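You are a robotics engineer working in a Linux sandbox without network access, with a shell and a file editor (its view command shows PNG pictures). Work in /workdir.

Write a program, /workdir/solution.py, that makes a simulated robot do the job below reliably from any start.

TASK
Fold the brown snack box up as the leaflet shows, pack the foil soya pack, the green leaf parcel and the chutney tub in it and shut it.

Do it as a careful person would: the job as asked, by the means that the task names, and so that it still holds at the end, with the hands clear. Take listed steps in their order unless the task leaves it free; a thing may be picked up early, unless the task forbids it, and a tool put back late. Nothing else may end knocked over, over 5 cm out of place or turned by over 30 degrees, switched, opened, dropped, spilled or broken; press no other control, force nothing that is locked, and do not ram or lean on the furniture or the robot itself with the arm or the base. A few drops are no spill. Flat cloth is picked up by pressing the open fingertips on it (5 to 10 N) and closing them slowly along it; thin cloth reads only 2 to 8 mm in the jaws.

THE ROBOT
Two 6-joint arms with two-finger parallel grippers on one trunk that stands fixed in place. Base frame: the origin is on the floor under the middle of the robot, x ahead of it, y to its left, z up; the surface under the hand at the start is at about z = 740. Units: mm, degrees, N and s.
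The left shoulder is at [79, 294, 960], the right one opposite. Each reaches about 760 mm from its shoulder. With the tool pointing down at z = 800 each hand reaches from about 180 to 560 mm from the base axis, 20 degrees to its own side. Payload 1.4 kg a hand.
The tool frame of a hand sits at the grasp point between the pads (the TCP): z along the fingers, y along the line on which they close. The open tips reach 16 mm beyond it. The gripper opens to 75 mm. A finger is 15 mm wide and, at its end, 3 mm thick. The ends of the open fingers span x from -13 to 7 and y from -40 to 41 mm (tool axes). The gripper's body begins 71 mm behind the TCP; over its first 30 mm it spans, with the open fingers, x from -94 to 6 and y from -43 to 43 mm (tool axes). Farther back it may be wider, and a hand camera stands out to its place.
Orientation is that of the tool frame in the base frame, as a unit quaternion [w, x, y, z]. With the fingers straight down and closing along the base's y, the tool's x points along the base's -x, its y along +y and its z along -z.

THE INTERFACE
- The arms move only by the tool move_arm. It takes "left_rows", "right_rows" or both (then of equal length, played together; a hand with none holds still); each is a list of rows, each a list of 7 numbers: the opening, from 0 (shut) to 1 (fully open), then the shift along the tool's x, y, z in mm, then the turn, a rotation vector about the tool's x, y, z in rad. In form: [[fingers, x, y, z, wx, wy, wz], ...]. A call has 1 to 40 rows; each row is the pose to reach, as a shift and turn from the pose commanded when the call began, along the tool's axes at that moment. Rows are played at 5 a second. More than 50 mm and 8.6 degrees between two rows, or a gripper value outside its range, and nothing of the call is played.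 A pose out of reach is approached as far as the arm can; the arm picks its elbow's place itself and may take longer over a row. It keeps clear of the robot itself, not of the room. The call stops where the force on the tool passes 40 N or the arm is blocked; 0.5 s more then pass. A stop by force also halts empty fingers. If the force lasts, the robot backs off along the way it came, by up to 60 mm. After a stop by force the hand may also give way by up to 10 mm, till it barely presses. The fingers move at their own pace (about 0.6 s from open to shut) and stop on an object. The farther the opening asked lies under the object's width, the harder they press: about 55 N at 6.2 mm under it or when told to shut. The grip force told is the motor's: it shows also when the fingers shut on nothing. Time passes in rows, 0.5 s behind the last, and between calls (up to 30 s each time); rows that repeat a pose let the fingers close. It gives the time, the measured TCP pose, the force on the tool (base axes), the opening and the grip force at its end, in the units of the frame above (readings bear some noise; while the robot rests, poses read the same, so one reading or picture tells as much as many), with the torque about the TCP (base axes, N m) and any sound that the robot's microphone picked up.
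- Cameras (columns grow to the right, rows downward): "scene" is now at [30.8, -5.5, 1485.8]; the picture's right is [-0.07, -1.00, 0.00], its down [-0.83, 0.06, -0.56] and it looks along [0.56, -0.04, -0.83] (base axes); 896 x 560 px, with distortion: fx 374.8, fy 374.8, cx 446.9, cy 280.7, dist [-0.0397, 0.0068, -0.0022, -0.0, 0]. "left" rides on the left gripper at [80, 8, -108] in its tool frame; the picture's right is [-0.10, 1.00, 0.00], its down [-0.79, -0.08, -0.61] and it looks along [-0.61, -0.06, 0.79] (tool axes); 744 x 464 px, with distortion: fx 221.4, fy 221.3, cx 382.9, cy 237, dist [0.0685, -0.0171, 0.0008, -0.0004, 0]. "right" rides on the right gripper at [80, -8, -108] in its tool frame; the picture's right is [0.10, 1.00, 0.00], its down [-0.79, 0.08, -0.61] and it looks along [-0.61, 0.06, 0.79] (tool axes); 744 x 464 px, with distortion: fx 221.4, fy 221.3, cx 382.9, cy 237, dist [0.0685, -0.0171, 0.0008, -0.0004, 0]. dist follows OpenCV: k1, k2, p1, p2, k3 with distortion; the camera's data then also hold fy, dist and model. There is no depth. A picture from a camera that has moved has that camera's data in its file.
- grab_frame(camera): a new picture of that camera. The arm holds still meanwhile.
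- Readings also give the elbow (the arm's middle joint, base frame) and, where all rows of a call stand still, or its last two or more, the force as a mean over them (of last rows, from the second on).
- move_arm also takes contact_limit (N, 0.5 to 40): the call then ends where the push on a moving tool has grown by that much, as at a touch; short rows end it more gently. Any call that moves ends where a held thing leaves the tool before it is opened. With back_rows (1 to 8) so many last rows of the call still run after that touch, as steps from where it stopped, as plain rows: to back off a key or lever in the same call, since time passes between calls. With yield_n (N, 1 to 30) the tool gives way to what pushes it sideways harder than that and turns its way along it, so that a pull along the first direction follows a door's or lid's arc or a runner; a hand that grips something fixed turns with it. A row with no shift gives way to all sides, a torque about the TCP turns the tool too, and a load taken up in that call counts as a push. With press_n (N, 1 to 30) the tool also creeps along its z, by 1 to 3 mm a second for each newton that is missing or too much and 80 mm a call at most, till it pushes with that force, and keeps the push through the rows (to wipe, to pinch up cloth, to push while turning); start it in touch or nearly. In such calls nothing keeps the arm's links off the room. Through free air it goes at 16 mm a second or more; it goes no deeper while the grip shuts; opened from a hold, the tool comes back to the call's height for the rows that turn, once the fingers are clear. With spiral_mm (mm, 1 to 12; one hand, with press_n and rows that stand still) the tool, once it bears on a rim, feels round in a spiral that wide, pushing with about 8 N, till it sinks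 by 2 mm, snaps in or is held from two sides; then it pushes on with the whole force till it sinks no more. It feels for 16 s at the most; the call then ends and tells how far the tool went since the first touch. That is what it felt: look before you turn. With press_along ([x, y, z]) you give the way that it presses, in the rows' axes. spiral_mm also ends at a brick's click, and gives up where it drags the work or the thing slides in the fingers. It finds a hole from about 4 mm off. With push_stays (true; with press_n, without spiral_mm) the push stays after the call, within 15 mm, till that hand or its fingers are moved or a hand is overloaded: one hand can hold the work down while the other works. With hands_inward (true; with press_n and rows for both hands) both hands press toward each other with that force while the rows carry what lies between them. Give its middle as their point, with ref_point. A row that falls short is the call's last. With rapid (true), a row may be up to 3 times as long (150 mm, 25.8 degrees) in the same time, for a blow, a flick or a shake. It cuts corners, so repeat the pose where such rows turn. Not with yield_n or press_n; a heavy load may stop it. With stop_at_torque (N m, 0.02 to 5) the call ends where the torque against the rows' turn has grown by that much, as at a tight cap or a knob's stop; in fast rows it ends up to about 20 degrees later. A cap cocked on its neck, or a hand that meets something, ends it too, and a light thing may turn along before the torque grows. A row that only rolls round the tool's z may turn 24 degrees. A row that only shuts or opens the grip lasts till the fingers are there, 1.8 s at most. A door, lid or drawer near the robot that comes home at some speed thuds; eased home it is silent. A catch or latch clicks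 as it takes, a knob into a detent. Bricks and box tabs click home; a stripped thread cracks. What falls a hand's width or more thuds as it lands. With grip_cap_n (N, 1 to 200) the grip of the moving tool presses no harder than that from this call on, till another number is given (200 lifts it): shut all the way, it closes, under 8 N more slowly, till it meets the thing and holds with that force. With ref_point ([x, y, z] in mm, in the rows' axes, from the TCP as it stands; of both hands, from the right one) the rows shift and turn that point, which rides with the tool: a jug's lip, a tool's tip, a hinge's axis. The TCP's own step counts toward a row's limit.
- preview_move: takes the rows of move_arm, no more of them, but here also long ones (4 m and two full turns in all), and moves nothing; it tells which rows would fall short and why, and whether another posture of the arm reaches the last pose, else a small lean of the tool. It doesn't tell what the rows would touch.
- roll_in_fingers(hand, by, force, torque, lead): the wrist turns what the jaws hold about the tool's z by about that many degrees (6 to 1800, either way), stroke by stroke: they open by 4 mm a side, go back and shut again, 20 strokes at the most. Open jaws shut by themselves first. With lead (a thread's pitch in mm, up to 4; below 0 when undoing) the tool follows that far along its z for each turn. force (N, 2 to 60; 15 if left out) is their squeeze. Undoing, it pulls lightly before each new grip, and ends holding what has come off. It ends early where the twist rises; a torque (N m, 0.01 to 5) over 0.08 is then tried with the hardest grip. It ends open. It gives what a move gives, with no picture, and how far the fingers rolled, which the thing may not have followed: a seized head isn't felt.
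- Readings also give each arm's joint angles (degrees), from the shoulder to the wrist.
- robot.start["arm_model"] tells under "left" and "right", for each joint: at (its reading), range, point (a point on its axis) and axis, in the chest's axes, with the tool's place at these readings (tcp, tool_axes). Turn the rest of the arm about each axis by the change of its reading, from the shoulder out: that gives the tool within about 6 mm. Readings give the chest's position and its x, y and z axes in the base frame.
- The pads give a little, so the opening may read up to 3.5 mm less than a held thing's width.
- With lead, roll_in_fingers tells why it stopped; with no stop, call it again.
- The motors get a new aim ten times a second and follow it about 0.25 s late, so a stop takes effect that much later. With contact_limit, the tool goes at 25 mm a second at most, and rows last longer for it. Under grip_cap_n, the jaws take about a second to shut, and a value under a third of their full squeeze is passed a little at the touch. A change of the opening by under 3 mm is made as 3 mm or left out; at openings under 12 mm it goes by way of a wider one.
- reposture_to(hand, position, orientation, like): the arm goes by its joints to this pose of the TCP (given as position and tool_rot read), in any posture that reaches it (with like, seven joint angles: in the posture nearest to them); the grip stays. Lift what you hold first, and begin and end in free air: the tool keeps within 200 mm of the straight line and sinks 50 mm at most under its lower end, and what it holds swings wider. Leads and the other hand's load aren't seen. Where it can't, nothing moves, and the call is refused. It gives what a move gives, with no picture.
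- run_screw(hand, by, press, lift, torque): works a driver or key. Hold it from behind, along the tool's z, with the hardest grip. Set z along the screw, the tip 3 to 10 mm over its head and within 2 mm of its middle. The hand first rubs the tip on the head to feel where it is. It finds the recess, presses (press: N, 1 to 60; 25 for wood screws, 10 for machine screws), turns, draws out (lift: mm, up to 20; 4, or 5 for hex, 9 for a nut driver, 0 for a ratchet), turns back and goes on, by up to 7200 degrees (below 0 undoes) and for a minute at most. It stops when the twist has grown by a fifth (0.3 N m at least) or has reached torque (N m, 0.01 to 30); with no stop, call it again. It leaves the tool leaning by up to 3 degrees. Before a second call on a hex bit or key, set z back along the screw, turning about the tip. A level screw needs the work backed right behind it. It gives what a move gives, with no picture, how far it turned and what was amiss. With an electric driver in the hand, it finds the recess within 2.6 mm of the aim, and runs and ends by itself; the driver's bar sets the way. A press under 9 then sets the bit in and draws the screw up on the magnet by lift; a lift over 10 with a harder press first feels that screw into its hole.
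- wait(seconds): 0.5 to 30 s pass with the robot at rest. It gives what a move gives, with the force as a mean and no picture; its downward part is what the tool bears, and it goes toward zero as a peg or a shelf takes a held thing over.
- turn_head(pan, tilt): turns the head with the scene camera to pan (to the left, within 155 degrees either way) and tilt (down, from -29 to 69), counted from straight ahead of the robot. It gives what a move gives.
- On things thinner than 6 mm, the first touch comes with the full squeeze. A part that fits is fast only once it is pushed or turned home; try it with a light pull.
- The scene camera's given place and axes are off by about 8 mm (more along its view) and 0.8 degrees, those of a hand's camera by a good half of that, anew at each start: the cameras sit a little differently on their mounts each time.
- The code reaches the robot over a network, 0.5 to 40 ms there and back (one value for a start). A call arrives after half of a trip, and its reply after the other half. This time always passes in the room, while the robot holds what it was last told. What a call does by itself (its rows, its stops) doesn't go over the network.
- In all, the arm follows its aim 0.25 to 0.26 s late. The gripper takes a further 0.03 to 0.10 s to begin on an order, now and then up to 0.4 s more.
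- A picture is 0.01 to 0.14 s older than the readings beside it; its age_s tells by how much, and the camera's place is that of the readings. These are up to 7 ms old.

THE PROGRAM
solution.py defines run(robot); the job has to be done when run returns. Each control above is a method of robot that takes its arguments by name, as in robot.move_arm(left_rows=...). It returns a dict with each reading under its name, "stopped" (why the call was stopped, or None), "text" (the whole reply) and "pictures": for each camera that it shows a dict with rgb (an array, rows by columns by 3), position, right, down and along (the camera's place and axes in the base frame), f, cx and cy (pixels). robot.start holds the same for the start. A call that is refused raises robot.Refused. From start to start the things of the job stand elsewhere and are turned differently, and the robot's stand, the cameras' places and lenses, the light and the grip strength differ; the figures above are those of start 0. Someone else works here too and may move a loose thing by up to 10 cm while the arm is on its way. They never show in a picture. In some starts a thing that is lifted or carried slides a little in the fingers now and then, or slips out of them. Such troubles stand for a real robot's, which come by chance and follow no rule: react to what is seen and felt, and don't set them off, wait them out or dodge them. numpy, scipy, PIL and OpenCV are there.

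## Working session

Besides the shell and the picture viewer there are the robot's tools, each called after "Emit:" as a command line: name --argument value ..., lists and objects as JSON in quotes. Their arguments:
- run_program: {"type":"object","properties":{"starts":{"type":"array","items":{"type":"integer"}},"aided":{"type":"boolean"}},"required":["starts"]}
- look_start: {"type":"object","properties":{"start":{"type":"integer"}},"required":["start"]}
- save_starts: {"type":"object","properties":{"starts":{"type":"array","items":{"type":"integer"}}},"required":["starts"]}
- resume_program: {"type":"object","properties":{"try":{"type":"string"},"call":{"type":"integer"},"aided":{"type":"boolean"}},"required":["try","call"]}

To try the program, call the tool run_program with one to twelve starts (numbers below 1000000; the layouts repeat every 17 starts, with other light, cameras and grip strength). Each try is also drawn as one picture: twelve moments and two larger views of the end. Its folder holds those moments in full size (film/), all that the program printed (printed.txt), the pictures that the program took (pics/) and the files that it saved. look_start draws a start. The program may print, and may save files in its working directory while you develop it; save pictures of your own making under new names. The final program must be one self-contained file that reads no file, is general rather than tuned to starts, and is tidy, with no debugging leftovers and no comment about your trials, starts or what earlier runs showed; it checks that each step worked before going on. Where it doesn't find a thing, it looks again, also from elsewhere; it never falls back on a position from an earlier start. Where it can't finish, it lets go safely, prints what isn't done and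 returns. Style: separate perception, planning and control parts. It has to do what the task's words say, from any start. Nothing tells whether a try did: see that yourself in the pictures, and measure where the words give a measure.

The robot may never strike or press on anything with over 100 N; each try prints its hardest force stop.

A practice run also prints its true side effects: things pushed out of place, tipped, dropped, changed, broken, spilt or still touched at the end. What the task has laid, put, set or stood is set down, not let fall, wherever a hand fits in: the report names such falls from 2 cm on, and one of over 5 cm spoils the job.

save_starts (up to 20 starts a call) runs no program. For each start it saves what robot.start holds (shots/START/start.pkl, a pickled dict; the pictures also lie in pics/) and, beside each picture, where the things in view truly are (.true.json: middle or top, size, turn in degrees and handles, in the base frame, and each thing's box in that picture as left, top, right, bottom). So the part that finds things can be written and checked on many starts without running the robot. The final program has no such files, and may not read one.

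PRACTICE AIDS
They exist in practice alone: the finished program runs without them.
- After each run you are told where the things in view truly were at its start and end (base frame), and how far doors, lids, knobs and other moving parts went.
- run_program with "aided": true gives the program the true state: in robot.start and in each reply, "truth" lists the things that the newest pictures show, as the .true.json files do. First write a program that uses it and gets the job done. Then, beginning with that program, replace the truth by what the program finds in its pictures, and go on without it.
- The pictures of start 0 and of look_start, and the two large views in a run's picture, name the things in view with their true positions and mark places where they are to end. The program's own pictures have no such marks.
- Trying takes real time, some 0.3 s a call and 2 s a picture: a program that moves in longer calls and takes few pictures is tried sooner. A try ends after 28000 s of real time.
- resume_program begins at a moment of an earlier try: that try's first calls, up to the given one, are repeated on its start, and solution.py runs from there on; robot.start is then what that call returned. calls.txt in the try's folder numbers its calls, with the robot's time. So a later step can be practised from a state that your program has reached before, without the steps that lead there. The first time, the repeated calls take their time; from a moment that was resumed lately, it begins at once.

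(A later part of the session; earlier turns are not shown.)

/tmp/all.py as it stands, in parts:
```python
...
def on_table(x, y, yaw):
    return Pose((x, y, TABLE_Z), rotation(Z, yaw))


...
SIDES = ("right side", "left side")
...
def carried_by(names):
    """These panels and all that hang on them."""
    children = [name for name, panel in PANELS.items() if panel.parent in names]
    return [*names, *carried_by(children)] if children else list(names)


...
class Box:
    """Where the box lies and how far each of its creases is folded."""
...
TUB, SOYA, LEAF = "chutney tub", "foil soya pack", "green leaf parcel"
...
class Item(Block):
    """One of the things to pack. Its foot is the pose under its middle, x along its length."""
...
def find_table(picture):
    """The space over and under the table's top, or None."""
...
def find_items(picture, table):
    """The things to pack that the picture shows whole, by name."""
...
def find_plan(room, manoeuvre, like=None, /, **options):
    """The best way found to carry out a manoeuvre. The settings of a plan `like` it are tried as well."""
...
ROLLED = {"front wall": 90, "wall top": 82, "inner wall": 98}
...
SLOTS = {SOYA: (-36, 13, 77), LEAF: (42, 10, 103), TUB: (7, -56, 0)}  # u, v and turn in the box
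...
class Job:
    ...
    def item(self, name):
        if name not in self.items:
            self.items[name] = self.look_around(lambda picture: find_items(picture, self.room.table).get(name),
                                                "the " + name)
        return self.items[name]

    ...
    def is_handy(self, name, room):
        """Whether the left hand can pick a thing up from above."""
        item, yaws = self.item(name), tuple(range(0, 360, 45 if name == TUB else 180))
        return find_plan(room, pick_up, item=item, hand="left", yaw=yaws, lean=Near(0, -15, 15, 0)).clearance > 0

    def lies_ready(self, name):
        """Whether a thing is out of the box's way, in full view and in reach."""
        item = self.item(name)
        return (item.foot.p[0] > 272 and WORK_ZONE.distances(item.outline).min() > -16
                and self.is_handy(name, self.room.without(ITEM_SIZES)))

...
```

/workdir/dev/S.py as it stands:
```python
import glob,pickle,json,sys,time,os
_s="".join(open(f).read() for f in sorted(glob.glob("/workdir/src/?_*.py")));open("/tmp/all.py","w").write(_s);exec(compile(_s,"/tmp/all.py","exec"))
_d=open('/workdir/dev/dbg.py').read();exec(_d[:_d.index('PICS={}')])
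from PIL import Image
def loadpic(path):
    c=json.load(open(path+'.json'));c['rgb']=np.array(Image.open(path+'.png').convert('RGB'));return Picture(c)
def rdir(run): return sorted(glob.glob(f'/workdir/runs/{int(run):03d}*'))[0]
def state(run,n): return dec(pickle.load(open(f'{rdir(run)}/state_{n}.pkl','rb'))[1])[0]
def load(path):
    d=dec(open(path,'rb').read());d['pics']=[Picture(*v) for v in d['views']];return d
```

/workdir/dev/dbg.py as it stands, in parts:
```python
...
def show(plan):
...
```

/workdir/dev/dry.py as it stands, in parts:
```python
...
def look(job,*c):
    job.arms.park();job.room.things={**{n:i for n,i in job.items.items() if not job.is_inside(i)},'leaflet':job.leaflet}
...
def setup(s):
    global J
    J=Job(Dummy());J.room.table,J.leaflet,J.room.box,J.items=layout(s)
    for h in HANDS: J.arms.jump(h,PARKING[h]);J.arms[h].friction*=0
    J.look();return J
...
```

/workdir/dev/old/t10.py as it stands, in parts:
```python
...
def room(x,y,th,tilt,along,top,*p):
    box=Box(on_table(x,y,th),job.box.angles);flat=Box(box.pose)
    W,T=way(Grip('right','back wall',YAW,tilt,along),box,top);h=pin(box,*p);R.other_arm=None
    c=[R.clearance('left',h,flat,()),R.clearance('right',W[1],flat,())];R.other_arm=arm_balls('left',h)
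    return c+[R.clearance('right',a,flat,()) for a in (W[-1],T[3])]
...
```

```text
truly, at the end (base frame, mm): brown snack box back wall middle [375.0, -123.0, 768.0], turned to 87.7 degrees (shut 90.0, open 0.0); brown snack box wall top middle [357.0, 57.0, 794.0], turned to 92.1 degrees (shut 90.0, open 0.0); brown snack box front wall middle [356.0, 60.0, 768.0], turned to 89.5 degrees (shut 90.0, open 0.0); leaflet middle [614.0, -198.0, 873.0], turned -78.0 degrees; brown snack box inner wall middle [357.0, 53.0, 768.0], turned to 87.1 degrees (shut 90.0, open 0.0); brown snack box lid flap middle [357.0, 49.0, 771.0], turned to 86.8 degrees (shut 90.0, open 0.0); brown snack box right lid wing middle [285.0, -43.0, 773.0], turned to 90.5 degrees (shut 90.0, open 0.0)
truly, parts that move: brown snack box back wall turns from 90 (shut) to 0 (open) degrees: -0 at the start, -1.7 to 90.5 on the way, 87.7 at the end; brown snack box left side turns from 90 (shut) to 0 (open) degrees: 0 at the start, 0 to 155.9 on the way, 89.5 at the end; brown snack box inner wall turns from 90 (shut) to 0 (open) degrees: -0 at the start, -0 to 111.7 on the way, 87.1 at the end; brown snack box left back ear turns from 90 (shut) to 0 (open) degrees: 0 at the start, -58 to 157.5 on the way, 89.5 at the end; brown snack box right side turns from 90 (shut) to 0 (open) degrees: 0 at the start, 0 to 155.1 on the way, 90.3 at the end; brown snack box wall top turns from 90 (shut) to 0 (open) degrees: -0 at the start, -0.1 to 93.5 on the way, 92.1 at the end; brown snack box right back ear turns from 90 (shut) to 0 (open) degrees: 0 at the start, -54.9 to 160.8 on the way, 89.6 at the end; brown snack box front wall turns from 90 (shut) to 0 (open) degrees: -0 at the start, -0.5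 to 90.4 on the way, 89.5 at the end
The box is folded, packed and shut.

start 108: the program ran to its end; ended at 1442 s after 793 calls; force stops 0; side effects: none; picture: runs/096_start108/film.png
truly, at the start (base frame, mm): brown snack box middle [414.0, -35.0, 741.0], turned 146.0 degrees; foil soya pack middle [343.0, 250.0, 750.0], turned 120.0 degrees; brown snack box inside top [413.0, -37.0, 743.0], turned 146.0 degrees; green leaf parcel middle [519.0, 263.0, 750.0], turned 127.0 degrees; chutney tub middle [639.0, 199.0, 750.0], turned -158.0 degrees; brown snack box right back ear middle [254.0, -69.0, 741.0], turned to 0.0 degrees (shut 90.0, open 0.0); brown snack box right side middle [321.0, 29.0, 741.0], turned to 0.0 degrees (shut 90.0, open 0.0); brown snack box back wall middle [347.0, -133.0, 741.0], turned to -0.0 degrees (shut 90.0, open 0.0); brown snack box right lid wing middle [197.0, -171.0, 741.0], turned to 0.0 degrees (shut 90.0, open 0.0); brown snack box lid middle [284.0, -226.0, 741.0], turned to -0.0 degrees (shut 90.0, open 0.0); brown snack box right front ear middle [387.0, 126.0, 741.0], turned to -0.0 degrees (shut 90.0, open 0.0); brown snack box left back ear middle [441.0, -196.0, 741.0], turned to 0.0 degrees (shut 90.0, open 0.0); brown snack box left side middle [507.0, -99.0, 741.0], turned to -0.0 degrees (shut 90.0, open 0.0); brown snack box front wall middle [481.0, 62.0, 741.0], turned to -0.0 degrees (shut 90.0, open 0.0); brown snack box left lid wing middle [366.0, -287.0, 741.0], turned to 0.0 degrees (shut 90.0, open 0.0); brown snack box lid flap middle [222.0, -316.0, 741.0], turned to 0.0 degrees (shut 90.0, open 0.0)
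truly, at the end (base frame, mm): brown snack box back wall middle [397.0, -94.0, 768.0], turned to 87.7 degrees (shut 90.0, open 0.0); brown snack box wall top middle [381.0, 86.0, 795.0], turned to 89.8 degrees (shut 90.0, open 0.0); brown snack box front wall middle [381.0, 90.0, 768.0], turned to 89.5 degrees (shut 90.0, open 0.0); brown snack box inner wall middle [382.0, 82.0, 768.0], turned to 89.4 degrees (shut 90.0, open 0.0); brown snack box lid flap middle [382.0, 78.0, 769.0], turned to 86.4 degrees (shut 90.0, open 0.0)
truly, parts that move: brown snack box right back ear turns from 90 (shut) to 0 (open) degrees: 0 at the start, -52.8 to 162.4 on the way, 89.5 at the end; brown snack box right side turns from 90 (shut) to 0 (open) degrees: 0 at the start, 0 to 154.4 on the way, 89.5 at the end; brown snack box back wall turns from 90 (shut) to 0 (open) degrees: -0 at the start, -2 to 90.5 on the way, 87.7 at the end; brown snack box right lid wing turns from 90 (shut) to 0 (open) degrees: 0 at the start, 0 to 152.5 on the way, 90.8 at the end; brown snack box lid turns from 90 (shut) to 0 (open) degrees: -0 at the start, -3.6 to 93.4 on the way, 93.4 at the end; brown snack box right front ear turns from 90 (shut) to 0 (open) degrees: -0 at the start, -52.4 to 162.4 on the way, 89.6 at the end; brown snack box left back ear turns from 90 (shut) to 0 (open) degrees: 0 at the start, -67 to 152.6 on the way, 89.5 at the end; brown snack box left side turns from 90 (shut) to 0 (open) degrees: -0 at the start, -0 to 158.8 on the way, 89.5 at the end
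The box is folded, packed and shut.

start 109: the program ran to its end; ended at 1470 s after 794 calls; force stops 0; side effects: none; picture: runs/096_start109/film.png
truly, at the start (base frame, mm): brown snack box middle [342.0, -2.0, 741.0], turned -165.0 degrees; foil soya pack middle [311.0, 342.0, 750.0], turned -113.0 degrees; brown snack box inside top [343.0, -4.0, 743.0], turned -165.0 degrees; green leaf parcel middle [491.0, 335.0, 750.0], turned 63.0 degrees; chutney tub middle [460.0, 206.0, 750.0], turned -74.0 degrees; brown snack box right side middle [233.0, -32.0, 741.0], turned to 0.0 degrees (shut 90.0, open 0.0); brown snack box right front ear middle [203.0, 82.0, 741.0], turned to -0.0 degrees (shut 90.0, open 0.0); brown snack box front wall middle [311.0, 112.0, 741.0], turned to -0.0 degrees (shut 90.0, open 0.0); brown snack box right back ear middle [264.0, -145.0, 741.0], turned to 0.0 degrees (shut 90.0, open 0.0); brown snack box wall top middle [304.0, 141.0, 741.0], turned to -0.0 degrees (shut 90.0, open 0.0); brown snack box back wall middle [373.0, -116.0, 741.0], turned to -0.0 degrees (shut 90.0, open 0.0); brown snack box inner wall middle [296.0, 169.0, 741.0], turned to -0.0 degrees (shut 90.0, open 0.0); brown snack box left side middle [452.0, 27.0, 741.0], turned to 0.0 degrees (shut 90.0, open 0.0); brown snack box left front ear middle [421.0, 141.0, 741.0], turned to -0.0 degrees (shut 90.0, open 0.0); brown snack box left back ear middle [482.0, -86.0, 741.0], turned to 0.0 degrees (shut 90.0, open 0.0); brown snack box right lid wing middle [305.0, -256.0, 741.0], turned to 0.0 degrees (shut 90.0, open 0.0)
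truly, at the end (base frame, mm): brown snack box back wall middle [378.0, -99.0, 768.0], turned to 87.7 degrees (shut 90.0, open 0.0); brown snack box wall top middle [373.0, 82.0, 794.0], turned to 92.6 degrees (shut 90.0, open 0.0); brown snack box front wall middle [372.0, 85.0, 768.0], turned to 89.5 degrees (shut 90.0, open 0.0); brown snack box inner wall middle [373.0, 78.0, 768.0], turned to 86.7 degrees (shut 90.0, open 0.0)
truly, parts that move: brown snack box right side turns from 90 (shut) to 0 (open) degrees: 0 at the start, 0 to 154.5 on the way, 89.5 at the end; brown snack box right front ear turns from 90 (shut) to 0 (open) degrees: -0 at the start, -52.7 to 162.4 on the way, 89.6 at the end; brown snack box front wall turns from 90 (shut) to 0 (open) degrees: -0 at the start, -0.9 to 90.4 on the way, 89.5 at the end; brown snack box right back ear turns from 90 (shut) to 0 (open) degrees: 0 at the start, -53.1 to 162.6 on the way, 89.5 at the end; brown snack box wall top turns from 90 (shut) to 0 (open) degrees: -0 at the start, -0.1 to 97.4 on the way, 92.6 at the end; brown snack box back wall turns from 90 (shut) to 0 (open) degrees: -0 at the start, -1.6 to 90.5 on the way, 87.7 at the end; brown snack box inner wall turns from 90 (shut) to 0 (open) degrees: -0 at the start, -0 to 105.1 on the way, 86.7 at the end; brown snack box left side turns from 90 (shut) to 0 (open) degrees: 0 at the start, 0 to 155.8 on the way, 89.7 at the end
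The box is folded, packed and shut.

start 110: the program ran to its end; ended at 1560 s after 854 calls; force stops 0; side effects: none; picture: runs/096_start110/film.png
truly, at the start (base frame, mm): brown snack box middle [531.0, -222.0, 741.0], turned 171.0 degrees; foil soya pack middle [488.0, 217.0, 750.0], turned 140.0 degrees; brown snack box inside top [531.0, -224.0, 743.0], turned 171.0 degrees; green leaf parcel middle [473.0, 99.0, 750.0], turned 20.0 degrees; chutney tub middle [680.0, 16.0, 750.0], turned -6.0 degrees; brown snack box right side middle [419.0, -205.0, 741.0], turned to 0.0 degrees (shut 90.0, open 0.0); brown snack box right front ear middle [438.0, -89.0, 741.0], turned to -0.0 degrees (shut 90.0, open 0.0); brown snack box right back ear middle [401.0, -321.0, 741.0], turned to 0.0 degrees (shut 90.0, open 0.0); brown snack box front wall middle [549.0, -106.0, 741.0], turned to -0.0 degrees (shut 90.0, open 0.0); brown snack box wall top middle [554.0, -76.0, 741.0], turned to -0.0 degrees (shut 90.0, open 0.0); brown snack box inner wall middle [559.0, -47.0, 741.0], turned to -0.0 degrees (shut 90.0, open 0.0); brown snack box back wall middle [513.0, -339.0, 741.0], turned to -0.0 degrees (shut 90.0, open 0.0); brown snack box right lid wing middle [393.0, -438.0, 741.0], turned to 0.0 degrees (shut 90.0, open 0.0); brown snack box left side middle [643.0, -240.0, 741.0], turned to 0.0 degrees (shut 90.0, open 0.0); brown snack box left front ear middle [661.0, -124.0, 741.0], turned to -0.0 degrees (shut 90.0, open 0.0); brown snack box lid middle [495.0, -451.0, 741.0], turned to 0.0 degrees (shut 90.0, open 0.0)
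truly, at the end (base frame, mm): brown snack box back wall middle [405.0, -122.0, 768.0], turned to 87.7 degrees (shut 90.0, open 0.0); brown snack box wall top middle [397.0, 59.0, 794.0], turned to 90.7 degrees (shut 90.0, open 0.0); brown snack box front wall middle [397.0, 62.0, 768.0], turned to 89.5 degrees (shut 90.0, open 0.0); brown snack box inner wall middle [397.0, 55.0, 768.0], turned to 88.5 degrees (shut 90.0, open 0.0); brown snack box lid flap middle [397.0, 51.0, 771.0], turned to 86.8 degrees (shut 90.0, open 0.0)
truly, parts that move: brown snack box right side turns from 90 (shut) to 0 (open) degrees: 0 at the start, 0 to 154.2 on the way, 89.4 at the end; brown snack box right front ear turns from 90 (shut) to 0 (open) degrees: -0 at the start, -51.5 to 162.7 on the way, 89.6 at the end; brown snack box right back ear turns from 90 (shut) to 0 (open) degrees: 0 at the start, -51.9 to 162.9 on the way, 89.5 at the end; brown snack box front wall turns from 90 (shut) to 0 (open) degrees: -0 at the start, -1.4 to 90.4 on the way, 89.5 at the end; brown snack box wall top turns from 90 (shut) to 0 (open) degrees: -0 at the start, -0.1 to 96.8 on the way, 90.7 at the end; brown snack box inner wall turns from 90 (shut) to 0 (open) degrees: -0 at the start, -0 to 110.9 on the way, 88.5 at the end; brown snack box back wall turns from 90 (shut) to 0 (open) degrees: -0 at the start, -2.2 to 90.5 on the way, 87.7 at the end; brown snack box right lid wing turns from 90 (shut) to 0 (open) degrees: 0 at the start, 0 to 152.4 on the way, 90.6 at the end
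The box is folded, packed and shut.

start 111: the program ran to its end; ended at 1521 s after 854 calls; force stops 0; side effects: none; picture: runs/096_start111/film.png
truly, at the start (base frame, mm): brown snack box middle [361.0, -145.0, 741.0], turned -174.0 degrees; foil soya pack middle [330.0, 156.0, 750.0], turned -90.0 degrees; brown snack box inside top [362.0, -146.0, 743.0], turned -174.0 degrees; green leaf parcel middle [475.0, 150.0, 750.0], turned -145.0 degrees; chutney tub middle [551.0, 35.0, 750.0], turned 130.0 degrees; brown snack box right side middle [249.0, -157.0, 741.0], turned to 0.0 degrees (shut 90.0, open 0.0); brown snack box front wall middle [348.0, -27.0, 741.0], turned to -0.0 degrees (shut 90.0, open 0.0); brown snack box right front ear middle [236.0, -40.0, 741.0], turned to -0.0 degrees (shut 90.0, open 0.0); brown snack box wall top middle [345.0, 3.0, 741.0], turned to -0.0 degrees (shut 90.0, open 0.0); brown snack box inner wall middle [342.0, 32.0, 741.0], turned to -0.0 degrees (shut 90.0, open 0.0); brown snack box left side middle [474.0, -132.0, 741.0], turned to 0.0 degrees (shut 90.0, open 0.0); brown snack box back wall middle [375.0, -262.0, 741.0], turned to -0.0 degrees (shut 90.0, open 0.0); brown snack box left front ear middle [461.0, -15.0, 741.0], turned to -0.0 degrees (shut 90.0, open 0.0); brown snack box right back ear middle [262.0, -274.0, 741.0], turned to 0.0 degrees (shut 90.0, open 0.0); brown snack box left back ear middle [487.0, -249.0, 741.0], turned to 0.0 degrees (shut 90.0, open 0.0); brown snack box lid middle [387.0, -375.0, 741.0], turned to 0.0 degrees (shut 90.0, open 0.0)
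truly, at the end (base frame, mm): cup rack middle [315.0, 785.0, 748.0], turned -90.0 degrees; brown snack box back wall middle [392.0, -98.0, 768.0], turned to 87.7 degrees (shut 90.0, open 0.0); brown snack box wall top middle [384.0, 83.0, 794.0], turned to 92.6 degrees (shut 90.0, open 0.0); brown snack box front wall middle [384.0, 86.0, 768.0], turned to 89.5 degrees (shut 90.0, open 0.0); brown snack box inner wall middle [384.0, 79.0, 768.0], turned to 86.6 degrees (shut 90.0, open 0.0); brown snack box lid flap middle [384.0, 75.0, 770.0], turned to 86.7 degrees (shut 90.0, open 0.0)
truly, parts that move: brown snack box right side turns from 90 (shut) to 0 (open) degrees: 0 at the start, 0 to 153.6 on the way, 89.5 at the end; brown snack box front wall turns from 90 (shut) to 0 (open) degrees: -0 at the start, -1.6 to 90.3 on the way, 89.5 at the end; brown snack box right front ear turns from 90 (shut) to 0 (open) degrees: -0 at the start, -49.8 to 162.4 on the way, 89.6 at the end; brown snack box wall top turns from 90 (shut) to 0 (open) degrees: -0 at the start, -0.1 to 96.5 on the way, 92.6 at the end; brown snack box inner wall turns from 90 (shut) to 0 (open) degrees: -0 at the start, -0 to 104.7 on the way, 86.6 at the end; brown snack box left side turns from 90 (shut) to 0 (open) degrees: 0 at the start, 0 to 154.2 on the way, 89.5 at the end; brown snack box back wall turns from 90 (shut) to 0 (open) degrees: -0 at the start, -1.5 to 90.5 on the way, 87.7 at the end; brown snack box left front ear turns from 90 (shut) to 0 (open) degrees: -0 at the start, -51.9 to 158.1 on the way, 89.6 at the end
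The box is folded, packed and shut.

start 113: the program ran to its end; ended at 1756 s after 919 calls; force stops 1, the hardest at 40 N; side effects: none; picture: runs/096_start113/film.png
truly, at the start (base frame, mm): brown snack box middle [463.0, -282.0, 741.0], turned -161.0 degrees; foil soya pack middle [497.0, 146.0, 750.0], turned -157.0 degrees; brown snack box inside top [464.0, -284.0, 743.0], turned -161.0 degrees; green leaf parcel middle [654.0, -138.0, 750.0], turned 119.0 degrees; chutney tub middle [614.0, 34.0, 750.0], turned -17.0 degrees; brown snack box right side middle [356.0, -320.0, 741.0], turned to 0.0 degrees (shut 90.0, open 0.0); brown snack box right front ear middle [318.0, -209.0, 741.0], turned to -0.0 degrees (shut 90.0, open 0.0); brown snack box front wall middle [424.0, -171.0, 741.0], turned to -0.0 degrees (shut 90.0, open 0.0); brown snack box wall top middle [414.0, -142.0, 741.0], turned to -0.0 degrees (shut 90.0, open 0.0); brown snack box right back ear middle [396.0, -431.0, 741.0], turned to 0.0 degrees (shut 90.0, open 0.0); brown snack box inner wall middle [404.0, -115.0, 741.0], turned to -0.0 degrees (shut 90.0, open 0.0); brown snack box back wall middle [502.0, -394.0, 741.0], turned to -0.0 degrees (shut 90.0, open 0.0); brown snack box left side middle [570.0, -245.0, 741.0], turned to 0.0 degrees (shut 90.0, open 0.0); brown snack box left front ear middle [531.0, -134.0, 741.0], turned to -0.0 degrees (shut 90.0, open 0.0); brown snack box left back ear middle [609.0, -356.0, 741.0], turned to 0.0 degrees (shut 90.0, open 0.0); brown snack box right lid wing middle [444.0, -538.0, 741.0], turned to 0.0 degrees (shut 90.0, open 0.0)
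truly, at the end (base frame, mm): cup rack middle [415.0, 735.0, 748.0], turned -90.0 degrees; brown snack box wall top middle [402.0, 68.0, 794.0], turned to 92.5 degrees (shut 90.0, open 0.0); brown snack box back wall middle [404.0, -113.0, 768.0], turned to 87.7 degrees (shut 90.0, open 0.0); brown snack box front wall middle [401.0, 71.0, 768.0], turned to 89.5 degrees (shut 90.0, open 0.0); brown snack box inner wall middle [402.0, 64.0, 768.0], turned to 86.7 degrees (shut 90.0, open 0.0); brown snack box lid flap middle [402.0, 59.0, 766.0], turned to 85.3 degrees (shut 90.0, open 0.0)
truly, parts that move: brown snack box right side turns from 90 (shut) to 0 (open) degrees: 0 at the start, 0 to 155.9 on the way, 89.6 at the end; brown snack box right front ear turns from 90 (shut) to 0 (open) degrees: -0 at the start, -57.6 to 162.4 on the way, 89.6 at the end; brown snack box front wall turns from 90 (shut) to 0 (open) degrees: -0 at the start, -0.3 to 90.4 on the way, 89.5 at the end; brown snack box wall top turns from 90 (shut) to 0 (open) degrees: -0 at the start, -0.4 to 97.1 on the way, 92.5 at the end; brown snack box right back ear turns from 90 (shut) to 0 (open) degrees: 0 at the start, -57.9 to 161.5 on the way, 89.5 at the end; brown snack box inner wall turns from 90 (shut) to 0 (open) degrees: -0 at the start, -0.2 to 105 on the way, 86.7 at the end; brown snack box back wall turns from 90 (shut) to 0 (open) degrees: -0 at the start, -2.3 to 90.5 on the way, 87.7 at the end; brown snack box left side turns from 90 (shut) to 0 (open) degrees: 0 at the start, 0 to 156.4 on the way, 90.4 at the end
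The box is folded, packed and shut.

start 115: the program ran to its end; ended at 1318 s after 723 calls; force stops 0; side effects: none; picture: runs/096_start115/film.png
truly, at the start (base frame, mm): brown snack box middle [336.0, -7.0, 741.0], turned 178.0 degrees; foil soya pack middle [253.0, 271.0, 750.0], turned -18.0 degrees; brown snack box inside top [336.0, -8.0, 743.0], turned 178.0 degrees; green leaf parcel middle [529.0, 103.0, 750.0], turned 127.0 degrees; chutney tub middle [552.0, -9.0, 750.0], turned -69.0 degrees; brown snack box inner wall middle [342.0, 171.0, 741.0], turned to -0.0 degrees (shut 90.0, open 0.0); brown snack box right side middle [223.0, -3.0, 741.0], turned to 0.0 degrees (shut 90.0, open 0.0); brown snack box right back ear middle [219.0, -120.0, 741.0], turned to 0.0 degrees (shut 90.0, open 0.0); brown snack box back wall middle [332.0, -125.0, 741.0], turned to -0.0 degrees (shut 90.0, open 0.0); brown snack box wall top middle [341.0, 141.0, 741.0], turned to -0.0 degrees (shut 90.0, open 0.0); brown snack box front wall middle [340.0, 112.0, 741.0], turned to -0.0 degrees (shut 90.0, open 0.0); brown snack box right front ear middle [227.0, 114.0, 741.0], turned to -0.0 degrees (shut 90.0, open 0.0); brown snack box left side middle [449.0, -10.0, 741.0], turned to 0.0 degrees (shut 90.0, open 0.0); brown snack box left front ear middle [452.0, 107.0, 741.0], turned to -0.0 degrees (shut 90.0, open 0.0); brown snack box right lid wing middle [225.0, -238.0, 741.0], turned to 0.0 degrees (shut 90.0, open 0.0); brown snack box left back ear middle [445.0, -128.0, 741.0], turned to 0.0 degrees (shut 90.0, open 0.0)
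truly, at the end (base frame, mm): brown snack box middle [376.0, -13.0, 741.0], turned -173.0 degrees; foil soya pack middle [253.0, 271.0, 750.0], turned -18.0 degrees; brown snack box inside top [376.0, -15.0, 743.0], turned -173.0 degrees; green leaf parcel middle [511.0, 265.0, 750.0], turned 178.0 degrees; chutney tub middle [376.0, 257.0, 750.0], turned -68.0 degrees; brown snack box lid flap middle [415.0, -326.0, 819.0], turned to 63.6 degrees (shut 90.0, open 0.0); brown snack box right lid wing middle [323.0, -246.0, 798.0], turned to 91.3 degrees (shut 90.0, open 0.0); brown snack box lid middle [404.0, -238.0, 777.0], turned to -1.3 degrees (shut 90.0, open 0.0); brown snack box left lid wing middle [484.0, -226.0, 798.0], turned to 92.4 degrees (shut 90.0, open 0.0); brown snack box right back ear middle [330.0, -108.0, 768.0], turned to 90.1 degrees (shut 90.0, open 0.0); brown snack box back wall middle [391.0, -129.0, 749.0], turned to 15.4 degrees (shut 90.0, open 0.0); brown snack box wall top middle [365.0, 75.0, 795.0], turned to 89.8 degrees (shut 90.0, open 0.0); brown snack box front wall middle [365.0, 78.0, 768.0], turned to 89.5 degrees (shut 90.0, open 0.0); brown snack box inner wall middle [366.0, 71.0, 768.0], turned to 89.4 degrees (shut 90.0, open 0.0); brown snack box left back ear middle [444.0, -94.0, 768.0], turned to 88.7 degrees (shut 90.0, open 0.0)
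truly, parts that move: brown snack box inner wall turns from 90 (shut) to 0 (open) degrees: -0 at the start, -0 to 110.1 on the way, 89.4 at the end; brown snack box right side turns from 90 (shut) to 0 (open) degrees: 0 at the start, 0 to 153.3 on the way, 89.4 at the end; brown snack box right back ear turns from 90 (shut) to 0 (open) degrees: 0 at the start, -49.1 to 161.7 on the way, 90.1 at the end; brown snack box back wall turns from 90 (shut) to 0 (open) degrees: -0 at the start, -1.3 to 76 on the way, 15.4 at the end; brown snack box wall top turns from 90 (shut) to 0 (open) degrees: -0 at the start, -0.2 to 96.6 on the way, 89.8 at the end; brown snack box front wall turns from 90 (shut) to 0 (open) degrees: -0 at the start, -0.4 to 90.4 on the way, 89.5 at the end; brown snack box right front ear turns from 90 (shut) to 0 (open) degrees: -0 at the start, -48.7 to 162.2 on the way, 89.6 at the end; brown snack box left side turns from 90 (shut) to 0 (open) degrees: 0 at the start, 0 to 149.9 on the way, 89.7 at the end
Stopped: there is no room to pack. Not done: packing, shutting the lid.

start 117: the program ran to its end; ended at 1567 s after 845 calls; force stops 0; side effects: none; picture: runs/096_start117/film.png
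truly, at the start (base frame, mm): brown snack box middle [455.0, -123.0, 741.0], turned -146.0 degrees; foil soya pack middle [505.0, 159.0, 750.0], turned -148.0 degrees; brown snack box inside top [456.0, -124.0, 743.0], turned -146.0 degrees; green leaf parcel middle [645.0, 75.0, 750.0], turned -101.0 degrees; chutney tub middle [329.0, 118.0, 750.0], turned 82.0 degrees; brown snack box right side middle [361.0, -186.0, 741.0], turned to 0.0 degrees (shut 90.0, open 0.0); brown snack box right front ear middle [296.0, -88.0, 741.0], turned to -0.0 degrees (shut 90.0, open 0.0); brown snack box inner wall middle [357.0, 25.0, 741.0], turned to -0.0 degrees (shut 90.0, open 0.0); brown snack box front wall middle [390.0, -24.0, 741.0], turned to -0.0 degrees (shut 90.0, open 0.0); brown snack box wall top middle [373.0, 0.0, 741.0], turned to -0.0 degrees (shut 90.0, open 0.0); brown snack box right back ear middle [427.0, -283.0, 741.0], turned to 0.0 degrees (shut 90.0, open 0.0); brown snack box back wall middle [521.0, -221.0, 741.0], turned to -0.0 degrees (shut 90.0, open 0.0); brown snack box left front ear middle [484.0, 38.0, 741.0], turned to -0.0 degrees (shut 90.0, open 0.0); brown snack box left side middle [549.0, -60.0, 741.0], turned to 0.0 degrees (shut 90.0, open 0.0); brown snack box left back ear middle [615.0, -158.0, 741.0], turned to 0.0 degrees (shut 90.0, open 0.0); brown snack box right lid wing middle [500.0, -375.0, 741.0], turned to 0.0 degrees (shut 90.0, open 0.0)
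truly, at the end (base frame, mm): brown snack box back wall middle [396.0, -117.0, 768.0], turned to 87.7 degrees (shut 90.0, open 0.0); brown snack box wall top middle [389.0, 64.0, 794.0], turned to 91.5 degrees (shut 90.0, open 0.0); brown snack box front wall middle [389.0, 67.0, 768.0], turned to 89.5 degrees (shut 90.0, open 0.0); brown snack box inner wall middle [390.0, 60.0, 768.0], turned to 87.8 degrees (shut 90.0, open 0.0); brown snack box lid flap middle [390.0, 56.0, 766.0], turned to 85.3 degrees (shut 90.0, open 0.0)
truly, parts that move: brown snack box right side turns from 90 (shut) to 0 (open) degrees: 0 at the start, 0 to 148.9 on the way, 89.6 at the end; brown snack box right front ear turns from 90 (shut) to 0 (open) degrees: -0 at the start, -31.1 to 162.5 on the way, 89.6 at the end; brown snack box inner wall turns from 90 (shut) to 0 (open) degrees: -0 at the start, -0 to 110.6 on the way, 87.8 at the end; brown snack box front wall turns from 90 (shut) to 0 (open) degrees: -0 at the start, -1.3 to 90.5 on the way, 89.5 at the end; brown snack box wall top turns from 90 (shut) to 0 (open) degrees: -0 at the start, -0.2 to 96.8 on the way, 91.5 at the end; brown snack box right back ear turns from 90 (shut) to 0 (open) degrees: 0 at the start, -31.6 to 162.6 on the way, 89.5 at the end; brown snack box back wall turns from 90 (shut) to 0 (open) degrees: -0 at the start, -1 to 90.5 on the way, 87.7 at the end; brown snack box left front ear turns from 90 (shut) to 0 (open) degrees: -0 at the start, -53.7 to 153.3 on the way, 89.6 at the end
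The box is folded, packed and shut.

start 119: the program ran to its end; ended at 1492 s after 849 calls; force stops 0; side effects: none; picture: runs/096_start119/film.png
truly, at the start (base frame, mm): brown snack box middle [456.0, -72.0, 741.0], turned -165.0 degrees; foil soya pack middle [407.0, 190.0, 750.0], turned 29.0 degrees; brown snack box inside top [456.0, -74.0, 743.0], turned -165.0 degrees; green leaf parcel middle [540.0, 312.0, 750.0], turned 55.0 degrees; chutney tub middle [661.0, 146.0, 750.0], turned -19.0 degrees; brown snack box right side middle [346.0, -102.0, 741.0], turned to 0.0 degrees (shut 90.0, open 0.0); brown snack box right front ear middle [316.0, 11.0, 741.0], turned to -0.0 degrees (shut 90.0, open 0.0); brown snack box right back ear middle [378.0, -215.0, 741.0], turned to 0.0 degrees (shut 90.0, open 0.0); brown snack box inner wall middle [409.0, 99.0, 741.0], turned to -0.0 degrees (shut 90.0, open 0.0); brown snack box wall top middle [417.0, 71.0, 741.0], turned to -0.0 degrees (shut 90.0, open 0.0); brown snack box front wall middle [425.0, 42.0, 741.0], turned to -0.0 degrees (shut 90.0, open 0.0); brown snack box back wall middle [487.0, -186.0, 741.0], turned to -0.0 degrees (shut 90.0, open 0.0); brown snack box right lid wing middle [418.0, -326.0, 741.0], turned to 0.0 degrees (shut 90.0, open 0.0); brown snack box left side middle [565.0, -43.0, 741.0], turned to 0.0 degrees (shut 90.0, open 0.0); brown snack box left front ear middle [534.0, 71.0, 741.0], turned to -0.0 degrees (shut 90.0, open 0.0); brown snack box lid middle [516.0, -295.0, 741.0], turned to 0.0 degrees (shut 90.0, open 0.0)
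truly, at the end (base frame, mm): brown snack box back wall middle [408.0, -105.0, 768.0], turned to 87.7 degrees (shut 90.0, open 0.0); brown snack box wall top middle [399.0, 76.0, 795.0], turned to 81.7 degrees (shut 90.0, open 0.0); brown snack box front wall middle [399.0, 79.0, 768.0], turned to 89.5 degrees (shut 90.0, open 0.0); brown snack box inner wall middle [400.0, 72.0, 769.0], turned to 97.4 degrees (shut 90.0, open 0.0)
truly, parts that move: brown snack box right side turns from 90 (shut) to 0 (open) degrees: 0 at the start, 0 to 154.6 on the way, 89.4 at the end; brown snack box right front ear turns from 90 (shut) to 0 (open) degrees: -0 at the start, -52.8 to 162.6 on the way, 89.9 at the end; brown snack box right back ear turns from 90 (shut) to 0 (open) degrees: 0 at the start, -53.2 to 161.9 on the way, 89.8 at the end; brown snack box inner wall turns from 90 (shut) to 0 (open) degrees: -0 at the start, -0 to 109.5 on the way, 97.4 at the end; brown snack box wall top turns from 90 (shut) to 0 (open) degrees: -0 at the start, -0.1 to 86 on the way, 81.7 at the end; brown snack box front wall turns from 90 (shut) to 0 (open) degrees: -0 at the start, -1.4 to 90.4 on the way, 89.5 at the end; brown snack box back wall turns from 90 (shut) to 0 (open) degrees: -0 at the start, -2.2 to 90.5 on the way, 87.7 at the end; brown snack box right lid wing turns from 90 (shut) to 0 (open) degrees: 0 at the start, 0 to 152.4 on the way, 90.6 at the end
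The box is folded, packed and shut.
```

View /workdir/runs/096_start119/film.png

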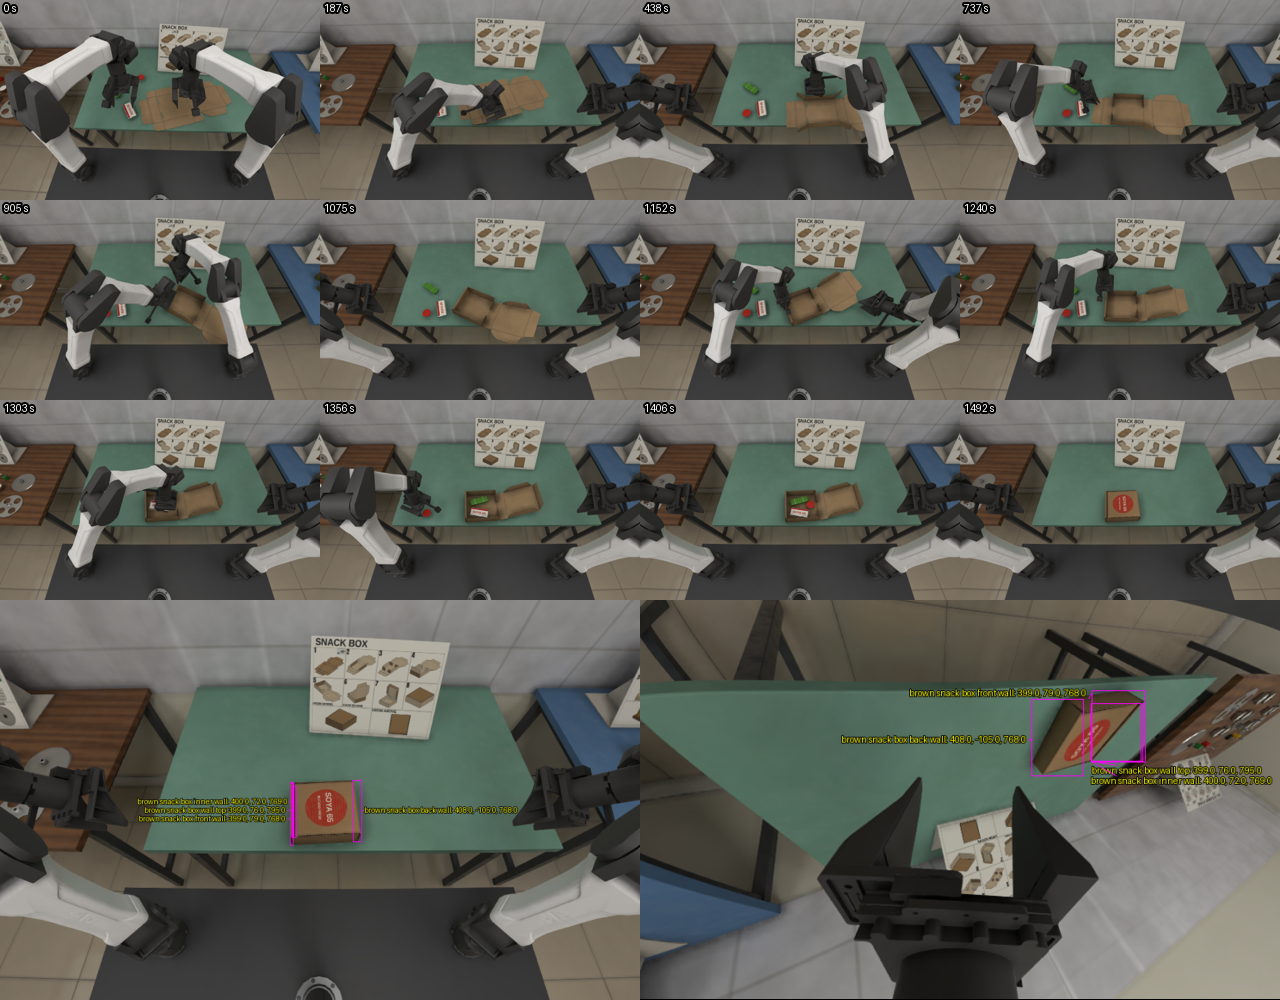

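```bash
cd /workdir/dev; ls ../runs/096_start115 ; ls ../runs/096_start115/pics | wc -l; ls ../runs/096_start115/pics | head -8; ls ../runs/096_start115/pics | tail -8; head -5 ../runs/096_start102/calls.txt; grep -v -E "(move_arm|grab_frame|wait|reposture_to|turn_head)$" ../runs/096_start102/calls.txt | head; cat tab.py; ls /workdir /workdir/dev | head -80
```

```text
calls.txt
film
film.png
pics
printed.txt
solution.py
402
000_left.json
000_left.png
000_right.json
000_right.png
000_scene.json
000_scene.png
004_scene.json
004_scene.png
733_scene.json
733_scene.png
755_scene.json
755_scene.png
756_left.json
756_left.png
757_right.json
757_right.png
1 1.0 s reposture_to
2 2.6 s reposture_to
3 3.8 s turn_head
4 3.8 s grab_frame
5 5.6 s turn_head
# tab.py run from to
from S import *
d=sorted(glob.glob(f'/workdir/runs/{sys.argv[1]}*'))[-1];A={};last=None
W={int(l.split()[0]):l.split()[1] for l in open(d+'/trace.txt') if l[0].isdigit() and len(l.split())>1}
for n,k,r in pickle.load(open(d+'/log.pkl','rb')):
    for t in r.get('truth',[]):
        if 'now' in t: A[SH.get(t['name'].replace('brown snack box ',''))]=t['now']
    if int(sys.argv[2])<=n<=int(sys.argv[3]) and 'left_gripper_width' in r:
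        f,w,i=[A.get(k,0) for k in('FW','WT','IW')];cur=(f,w,i,round(r['left_gripper_width']*2),r['left_grip_force']>10)
        if cur!=last and f+w+i>200: print(n,W.get(n,k)[9:],f,w,i,'x %.2f z %.2f'%(-53*cos(f)-7*cos(f+w)-54*cos(f+w+i),1.5+53*sin(f)+7*sin(f+w)+54*sin(f+w+i)),'w',r['left_gripper_width'],'g',r['left_grip_force'],'Fz',round(r['right_ft_force'][2]),r.get('heard') or '')
        last=cur
/workdir:
dev
pics
runs
shots
solution.py
src
start0

/workdir/dev:
A.py
J.py
L
M.py
P.py
S.py
T
bench.py
blk.py
build.py
cal.pkl
cal3.pkl
cf.py
col.py
costat.py
dbg.py
dry.py
ed.py
fake.py
fing.py
fwstat.py
lerr.py
lg.py
lib0.py
lk.py
log.pkl
maps.py
mont.py
old
old_src
one.py
outl.py
p1.py
pkstat.py
pnp.py
prystat.py
shots.pkl
show.py
solution_096.py
step.py
tab.py
trk.py
vis.py
w.py
wc.py
x.py
```

```bash
cd /workdir/dev; cat > /tmp/a.py <<'E'
from dry import *
J=setup(13)
p=loadpic('../runs/096_start115/pics/755_scene')
its=find_items(p,find_table(p));print({k:(i.foot.p[:2].round(),round(i.foot.yaw)) for k,i in its.items()})
for gx,gy in ((20,0),(25,8),(25,-8),(15,0)):
    J.room.box=Box(on_table(376+gx,-13+gy,7),{**ROLLED,**{n:90 for n in carried_by(SIDES)},'back wall':15,'left wing':92,'right wing':91,'flap':63})
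    J.items={SOYA:Item(SOYA,on_table(253+gx,271+gy,-18)),LEAF:Item(LEAF,on_table(511+gx,265+gy,-2)),TUB:Item(TUB,on_table(376+gx,257+gy,0))}
    J.arms.clicks=2;J.look()
    for n in SLOTS:
        print(gx,gy,n,J.lies_ready(n),J.is_handy(n,J.room),show(find_plan(J.room,pack,item=J.item(n))))
E
OMP_NUM_THREADS=1 python - < /tmp/a.py; tail -42 ../runs/096_start115/calls.txt | awk '{printf "%s:%s:%s ",$1,$2,substr($4,1,4)}'; cat mont.py; ls ../runs/096_start115/film
```

```text
{'chutney tub': (array([393., 268.]), 0), 'foil soya pack': (array([266., 281.]), -18), 'green leaf parcel': (array([531., 275.]), -1)}
20 0 foil soya pack True True pack flip0 end180 soya(273,271,-18) P34 RS:-3 stand:-1
20 0 green leaf parcel True True pack flip0 end180 spin-90 lean-5 leaf(531,265,-2) P2 
20 0 chutney tub True True pack flip0 end0 spin69 lean-14 tub(396,257,0) P4 
25 8 foil soya pack True True pack flip0 end180 soya(278,279,-18) P17 RS:-1 stand:1
25 8 green leaf parcel True True pack flip0 end180 spin-90 lean-5 leaf(536,273,-2) P2 
25 8 chutney tub True True pack flip0 end0 spin69 lean-14 tub(401,265,0) P4 
25 -8 foil soya pack True True pack flip0 end180 soya(278,263,-18) P17 RS:-1 stand:1
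25 -8 green leaf parcel True True pack flip0 end180 spin-82 lean-9 leaf(536,257,-2) P2 
25 -8 chutney tub True True pack flip0 end0 spin61 lean-17 tub(401,249,0) P4 
15 0 foil soya pack False True pack flip0 end180 spin-14 lean4 soya(268,271,-18) P54 RS:-8 stand:0
15 0 green leaf parcel True True pack flip0 end180 spin-90 lean-5 leaf(526,265,-2) P2 
15 0 chutney tub True True pack flip0 end0 spin69 lean-14 tub(391,257,0) P4 
682:1267.0:grab 683:1267.0:grab 684:1269.3:move 685:1273.3:move 686:1273.3:grab 687:1273.3:grab 688:1274.9:move 689:1277.9:move 690:1278.6:move 691:1279.3:move 692:1281.8:move 693:1282.5:move 694:1283.3:move 695:1284.0:move 696:1284.7:move 697:1285.4:move 698:1285.5:grab 699:1285.5:grab 700:1286.9:move 701:1287.6:move 702:1288.3:move 703:1289.1:move 704:1289.8:move 705:1292.9:move 706:1297.5:move 707:1298.5:wait 708:1301.0:move 709:1302.1:move 710:1303.4:move 711:1304.6:move 712:1305.7:move 713:1307.0:move 714:1308.5:move 715:1309.7:move 716:1312.0:move 717:1312.7:repo 718:1313.6:move 719:1317.6:move 720:1318.3:repo 721:1318.3:grab 722:1318.4:grab 723:1318.4:grab import sys
from PIL import Image, ImageDraw
# usage: mont.py out cols scale [crop=l,t,r,b] [flip] files...
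out,cols,sc=sys.argv[1],int(sys.argv[2]),float(sys.argv[3]); fs=sys.argv[4:]
crop=None;flip=False
while fs[0].startswith('crop=') or fs[0]=='flip':
    if fs[0]=='flip': flip=True
    else: crop=tuple(map(int,fs[0][5:].split(',')))
    fs=fs[1:]
ims=[]
for f in fs:
    im=Image.open(f).convert('RGB')
    if crop: im=im.crop(crop)
    if flip: im=im.rotate(180)
    im=im.resize((int(im.width*sc),int(im.height*sc)),Image.LANCZOS)
    ImageDraw.Draw(im).text((3,3),f.split('/')[-1][:-4],fill=(255,255,0))
    ims.append(im)
W=max(i.width for i in ims);H=max(i.height for i in ims)
M=Image.new('RGB',(W*cols,H*((len(ims)+cols-1)//cols)))
for k,i in enumerate(ims): M.paste(i,((k%cols)*W,(k//cols)*H))
M.save(out)
00_0s.png
01_136s.png
02_384s.png
03_552s.png
04_705s.png
05_821s.png
06_965s.png
07_1112s.png
08_1146s.png
09_1187s.png
10_1273s.png
11_1318s.png
```

View /workdir/runs/096_start115/pics/755_scene.png

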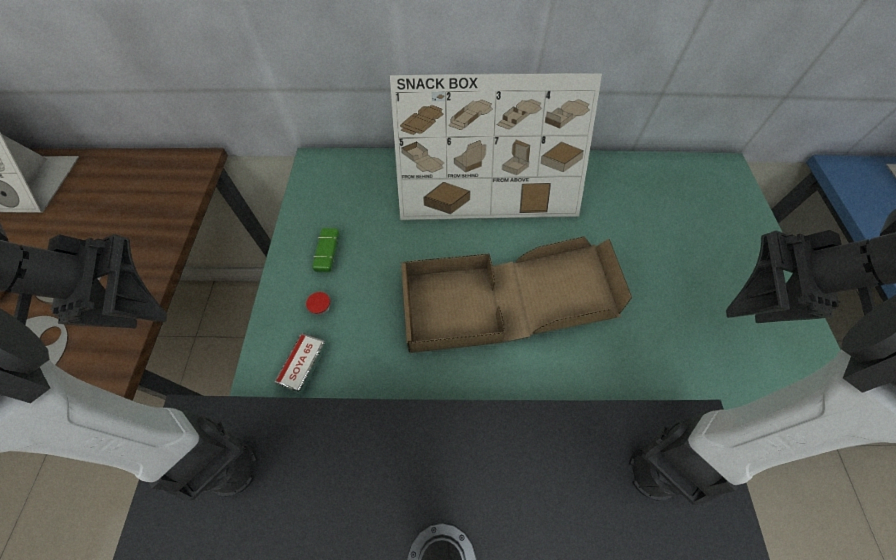

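```bash
cd /workdir/dev; grep -h " pack " ../runs/09[01]*/log.txt | grep -E ":-?[0-9]" | cut -c1-110 | head -20; cat > C.py <<'E'
# C.py run: calls between looks, from calls.txt
import sys,re
L=[l.split() for l in open(f'/workdir/runs/{sys.argv[1]}/calls.txt')];s='';t0=0;n0=1
for l in L:
    t=float(l[1]);d=t-t0;t0=t
    s+={'g':'g','r':'R','t':'H','w':f'W{d:.0f} '}.get(l[3][0]) or ('.' if d<1 else f'{d:.0f} ')
    if s.endswith('ggg'): print(n0,f'{t:.0f}s',s[:-3]);s='';n0=int(l[0])
E
python C.py 096_start102 | tail -n +2 | cut -c1-150
```

```text
691 pack flip0 end180 spin-67 lean-26 leaf(572,257,-90) P21 reach:-2
719 pack flip0 end180 spin47 lean-19 soya(570,220,73) P12 reach:0
720 pack flip0 end180 spin90 lean-26 leaf(554,232,-90) P18 reach:-1
68 115s 4 4 .
74 136s 2 4 1 3 gg...2 1 1 .3 R
92 163s 9 ....gg2 2 3 3 4 R
108 192s 9 ....gg3 2 4 3 4 R
124 217s 9 .gg3 2 4 3 4 R
137 246s 9 .....gg3 2 4 3 4 R
154 273s 9 gg3 2 4 3 4 R
166 303s 9 .....gg3 2 5 3 4 R
183 335s 10 .....gg3 2 6 3 4 R
200 365s 9 .....gg3 2 4 3 4 R
217 394s 9 .....gg3 2 3 3 4 R
234 446s 10 .....gg4 5 W18 1 5 4 R
252 476s 6 4 .....gg2 .3 2 1 1 1 .4 R
274 504s 6 gg3 2 5 7 5 R
286 540s 7 .....gg3 2 4 5 2 1 2 1 R5 R
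308 566s 6 .....gg3 2 3 3 4 R
325 608s 6 gg4 5 W18 4 4 R
337 635s 6 4 gg2 3 2 .1 1 1 .4 R
354 699s 2 3 gg3 1 4 .....gg2 3 8 W16 4 1 1 1 2 1 2 R1 4 R
386 771s 10 2 ....gg3 5 ...gg2 .4 6 W16 4 1 1 1 2 1 2 R.4 R
420 842s 2 4 .....gg3 1 4 .....gg2 ...3 8 W16 4 1 1 1 2 1 4 R1 4 R
460 910s 6 3 .....gg3 5 .gg2 4 6 W16 4 1 1 1 2 1 4 R1 3 R
492 961s 21 5 .....gg2 ..3 2 ...1 2 1 .5 R
518 1045s 10 4 gg1 ..1 3 .....gg2 ....3 1 2 2 8 2 1 2 2 2 1 1 .2 ......2 1 2 1 1 1 1 4 R.4 R
574 1084s 5 4 .....gg2 3 5 W2 5 2 2 1 .4 R
597 1125s 10 5 .....gg2 .....2 4 ....1 1 1 .4 R
627 1203s 5 4 .....gg2 3 1 1 3 .gg2 3 5 W26 3 1 1 1 1 1 2 1 3 R.4 R
664 1222s 2 4 ....gg3 2 1 4 R
680 1258s 9 4 .....gg2 ..3 5 1 1 1 .4 R
703 1342s 6 4 .....gg2 ..3 1 .3 .gg1 3 6 W26 3 1 1 1 1 1 2 1 4 R1 4 R
742 1361s 3 5 gg3 2 1 4 R
754 1416s 2 4 .....gg2 .3 .3 4 gg2 ..3 4 W1 2 1 1 1 1 1 2 1 2 R.4 R
793 1424s 5 ...
800 1450s 2 .4 2 6 gg.2 1 2 .4 R
817 1459s 2 3 ....
826 1489s 2 ...4 2 6 gg.....2 1 2 1 4 R
849 1500s 3 4 .....
859 1526s 2 ..4 2 4 gg..2 1 2 1 5 R
878 1545s 2 4 gg3 2 1 4 R
890 1630s 8 3 ..gg3 .2 .gg7 W16 2 2 1 3 .....2 5 1 1 1 1 1 2 2 2 2 1 3 R1 4 R
933 1708s 4 3 ...gg3 1 2 gg5 W16 2 2 1 2 ....2 5 1 1 1 1 1 2 2 2 2 1 3 R.4 R
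```

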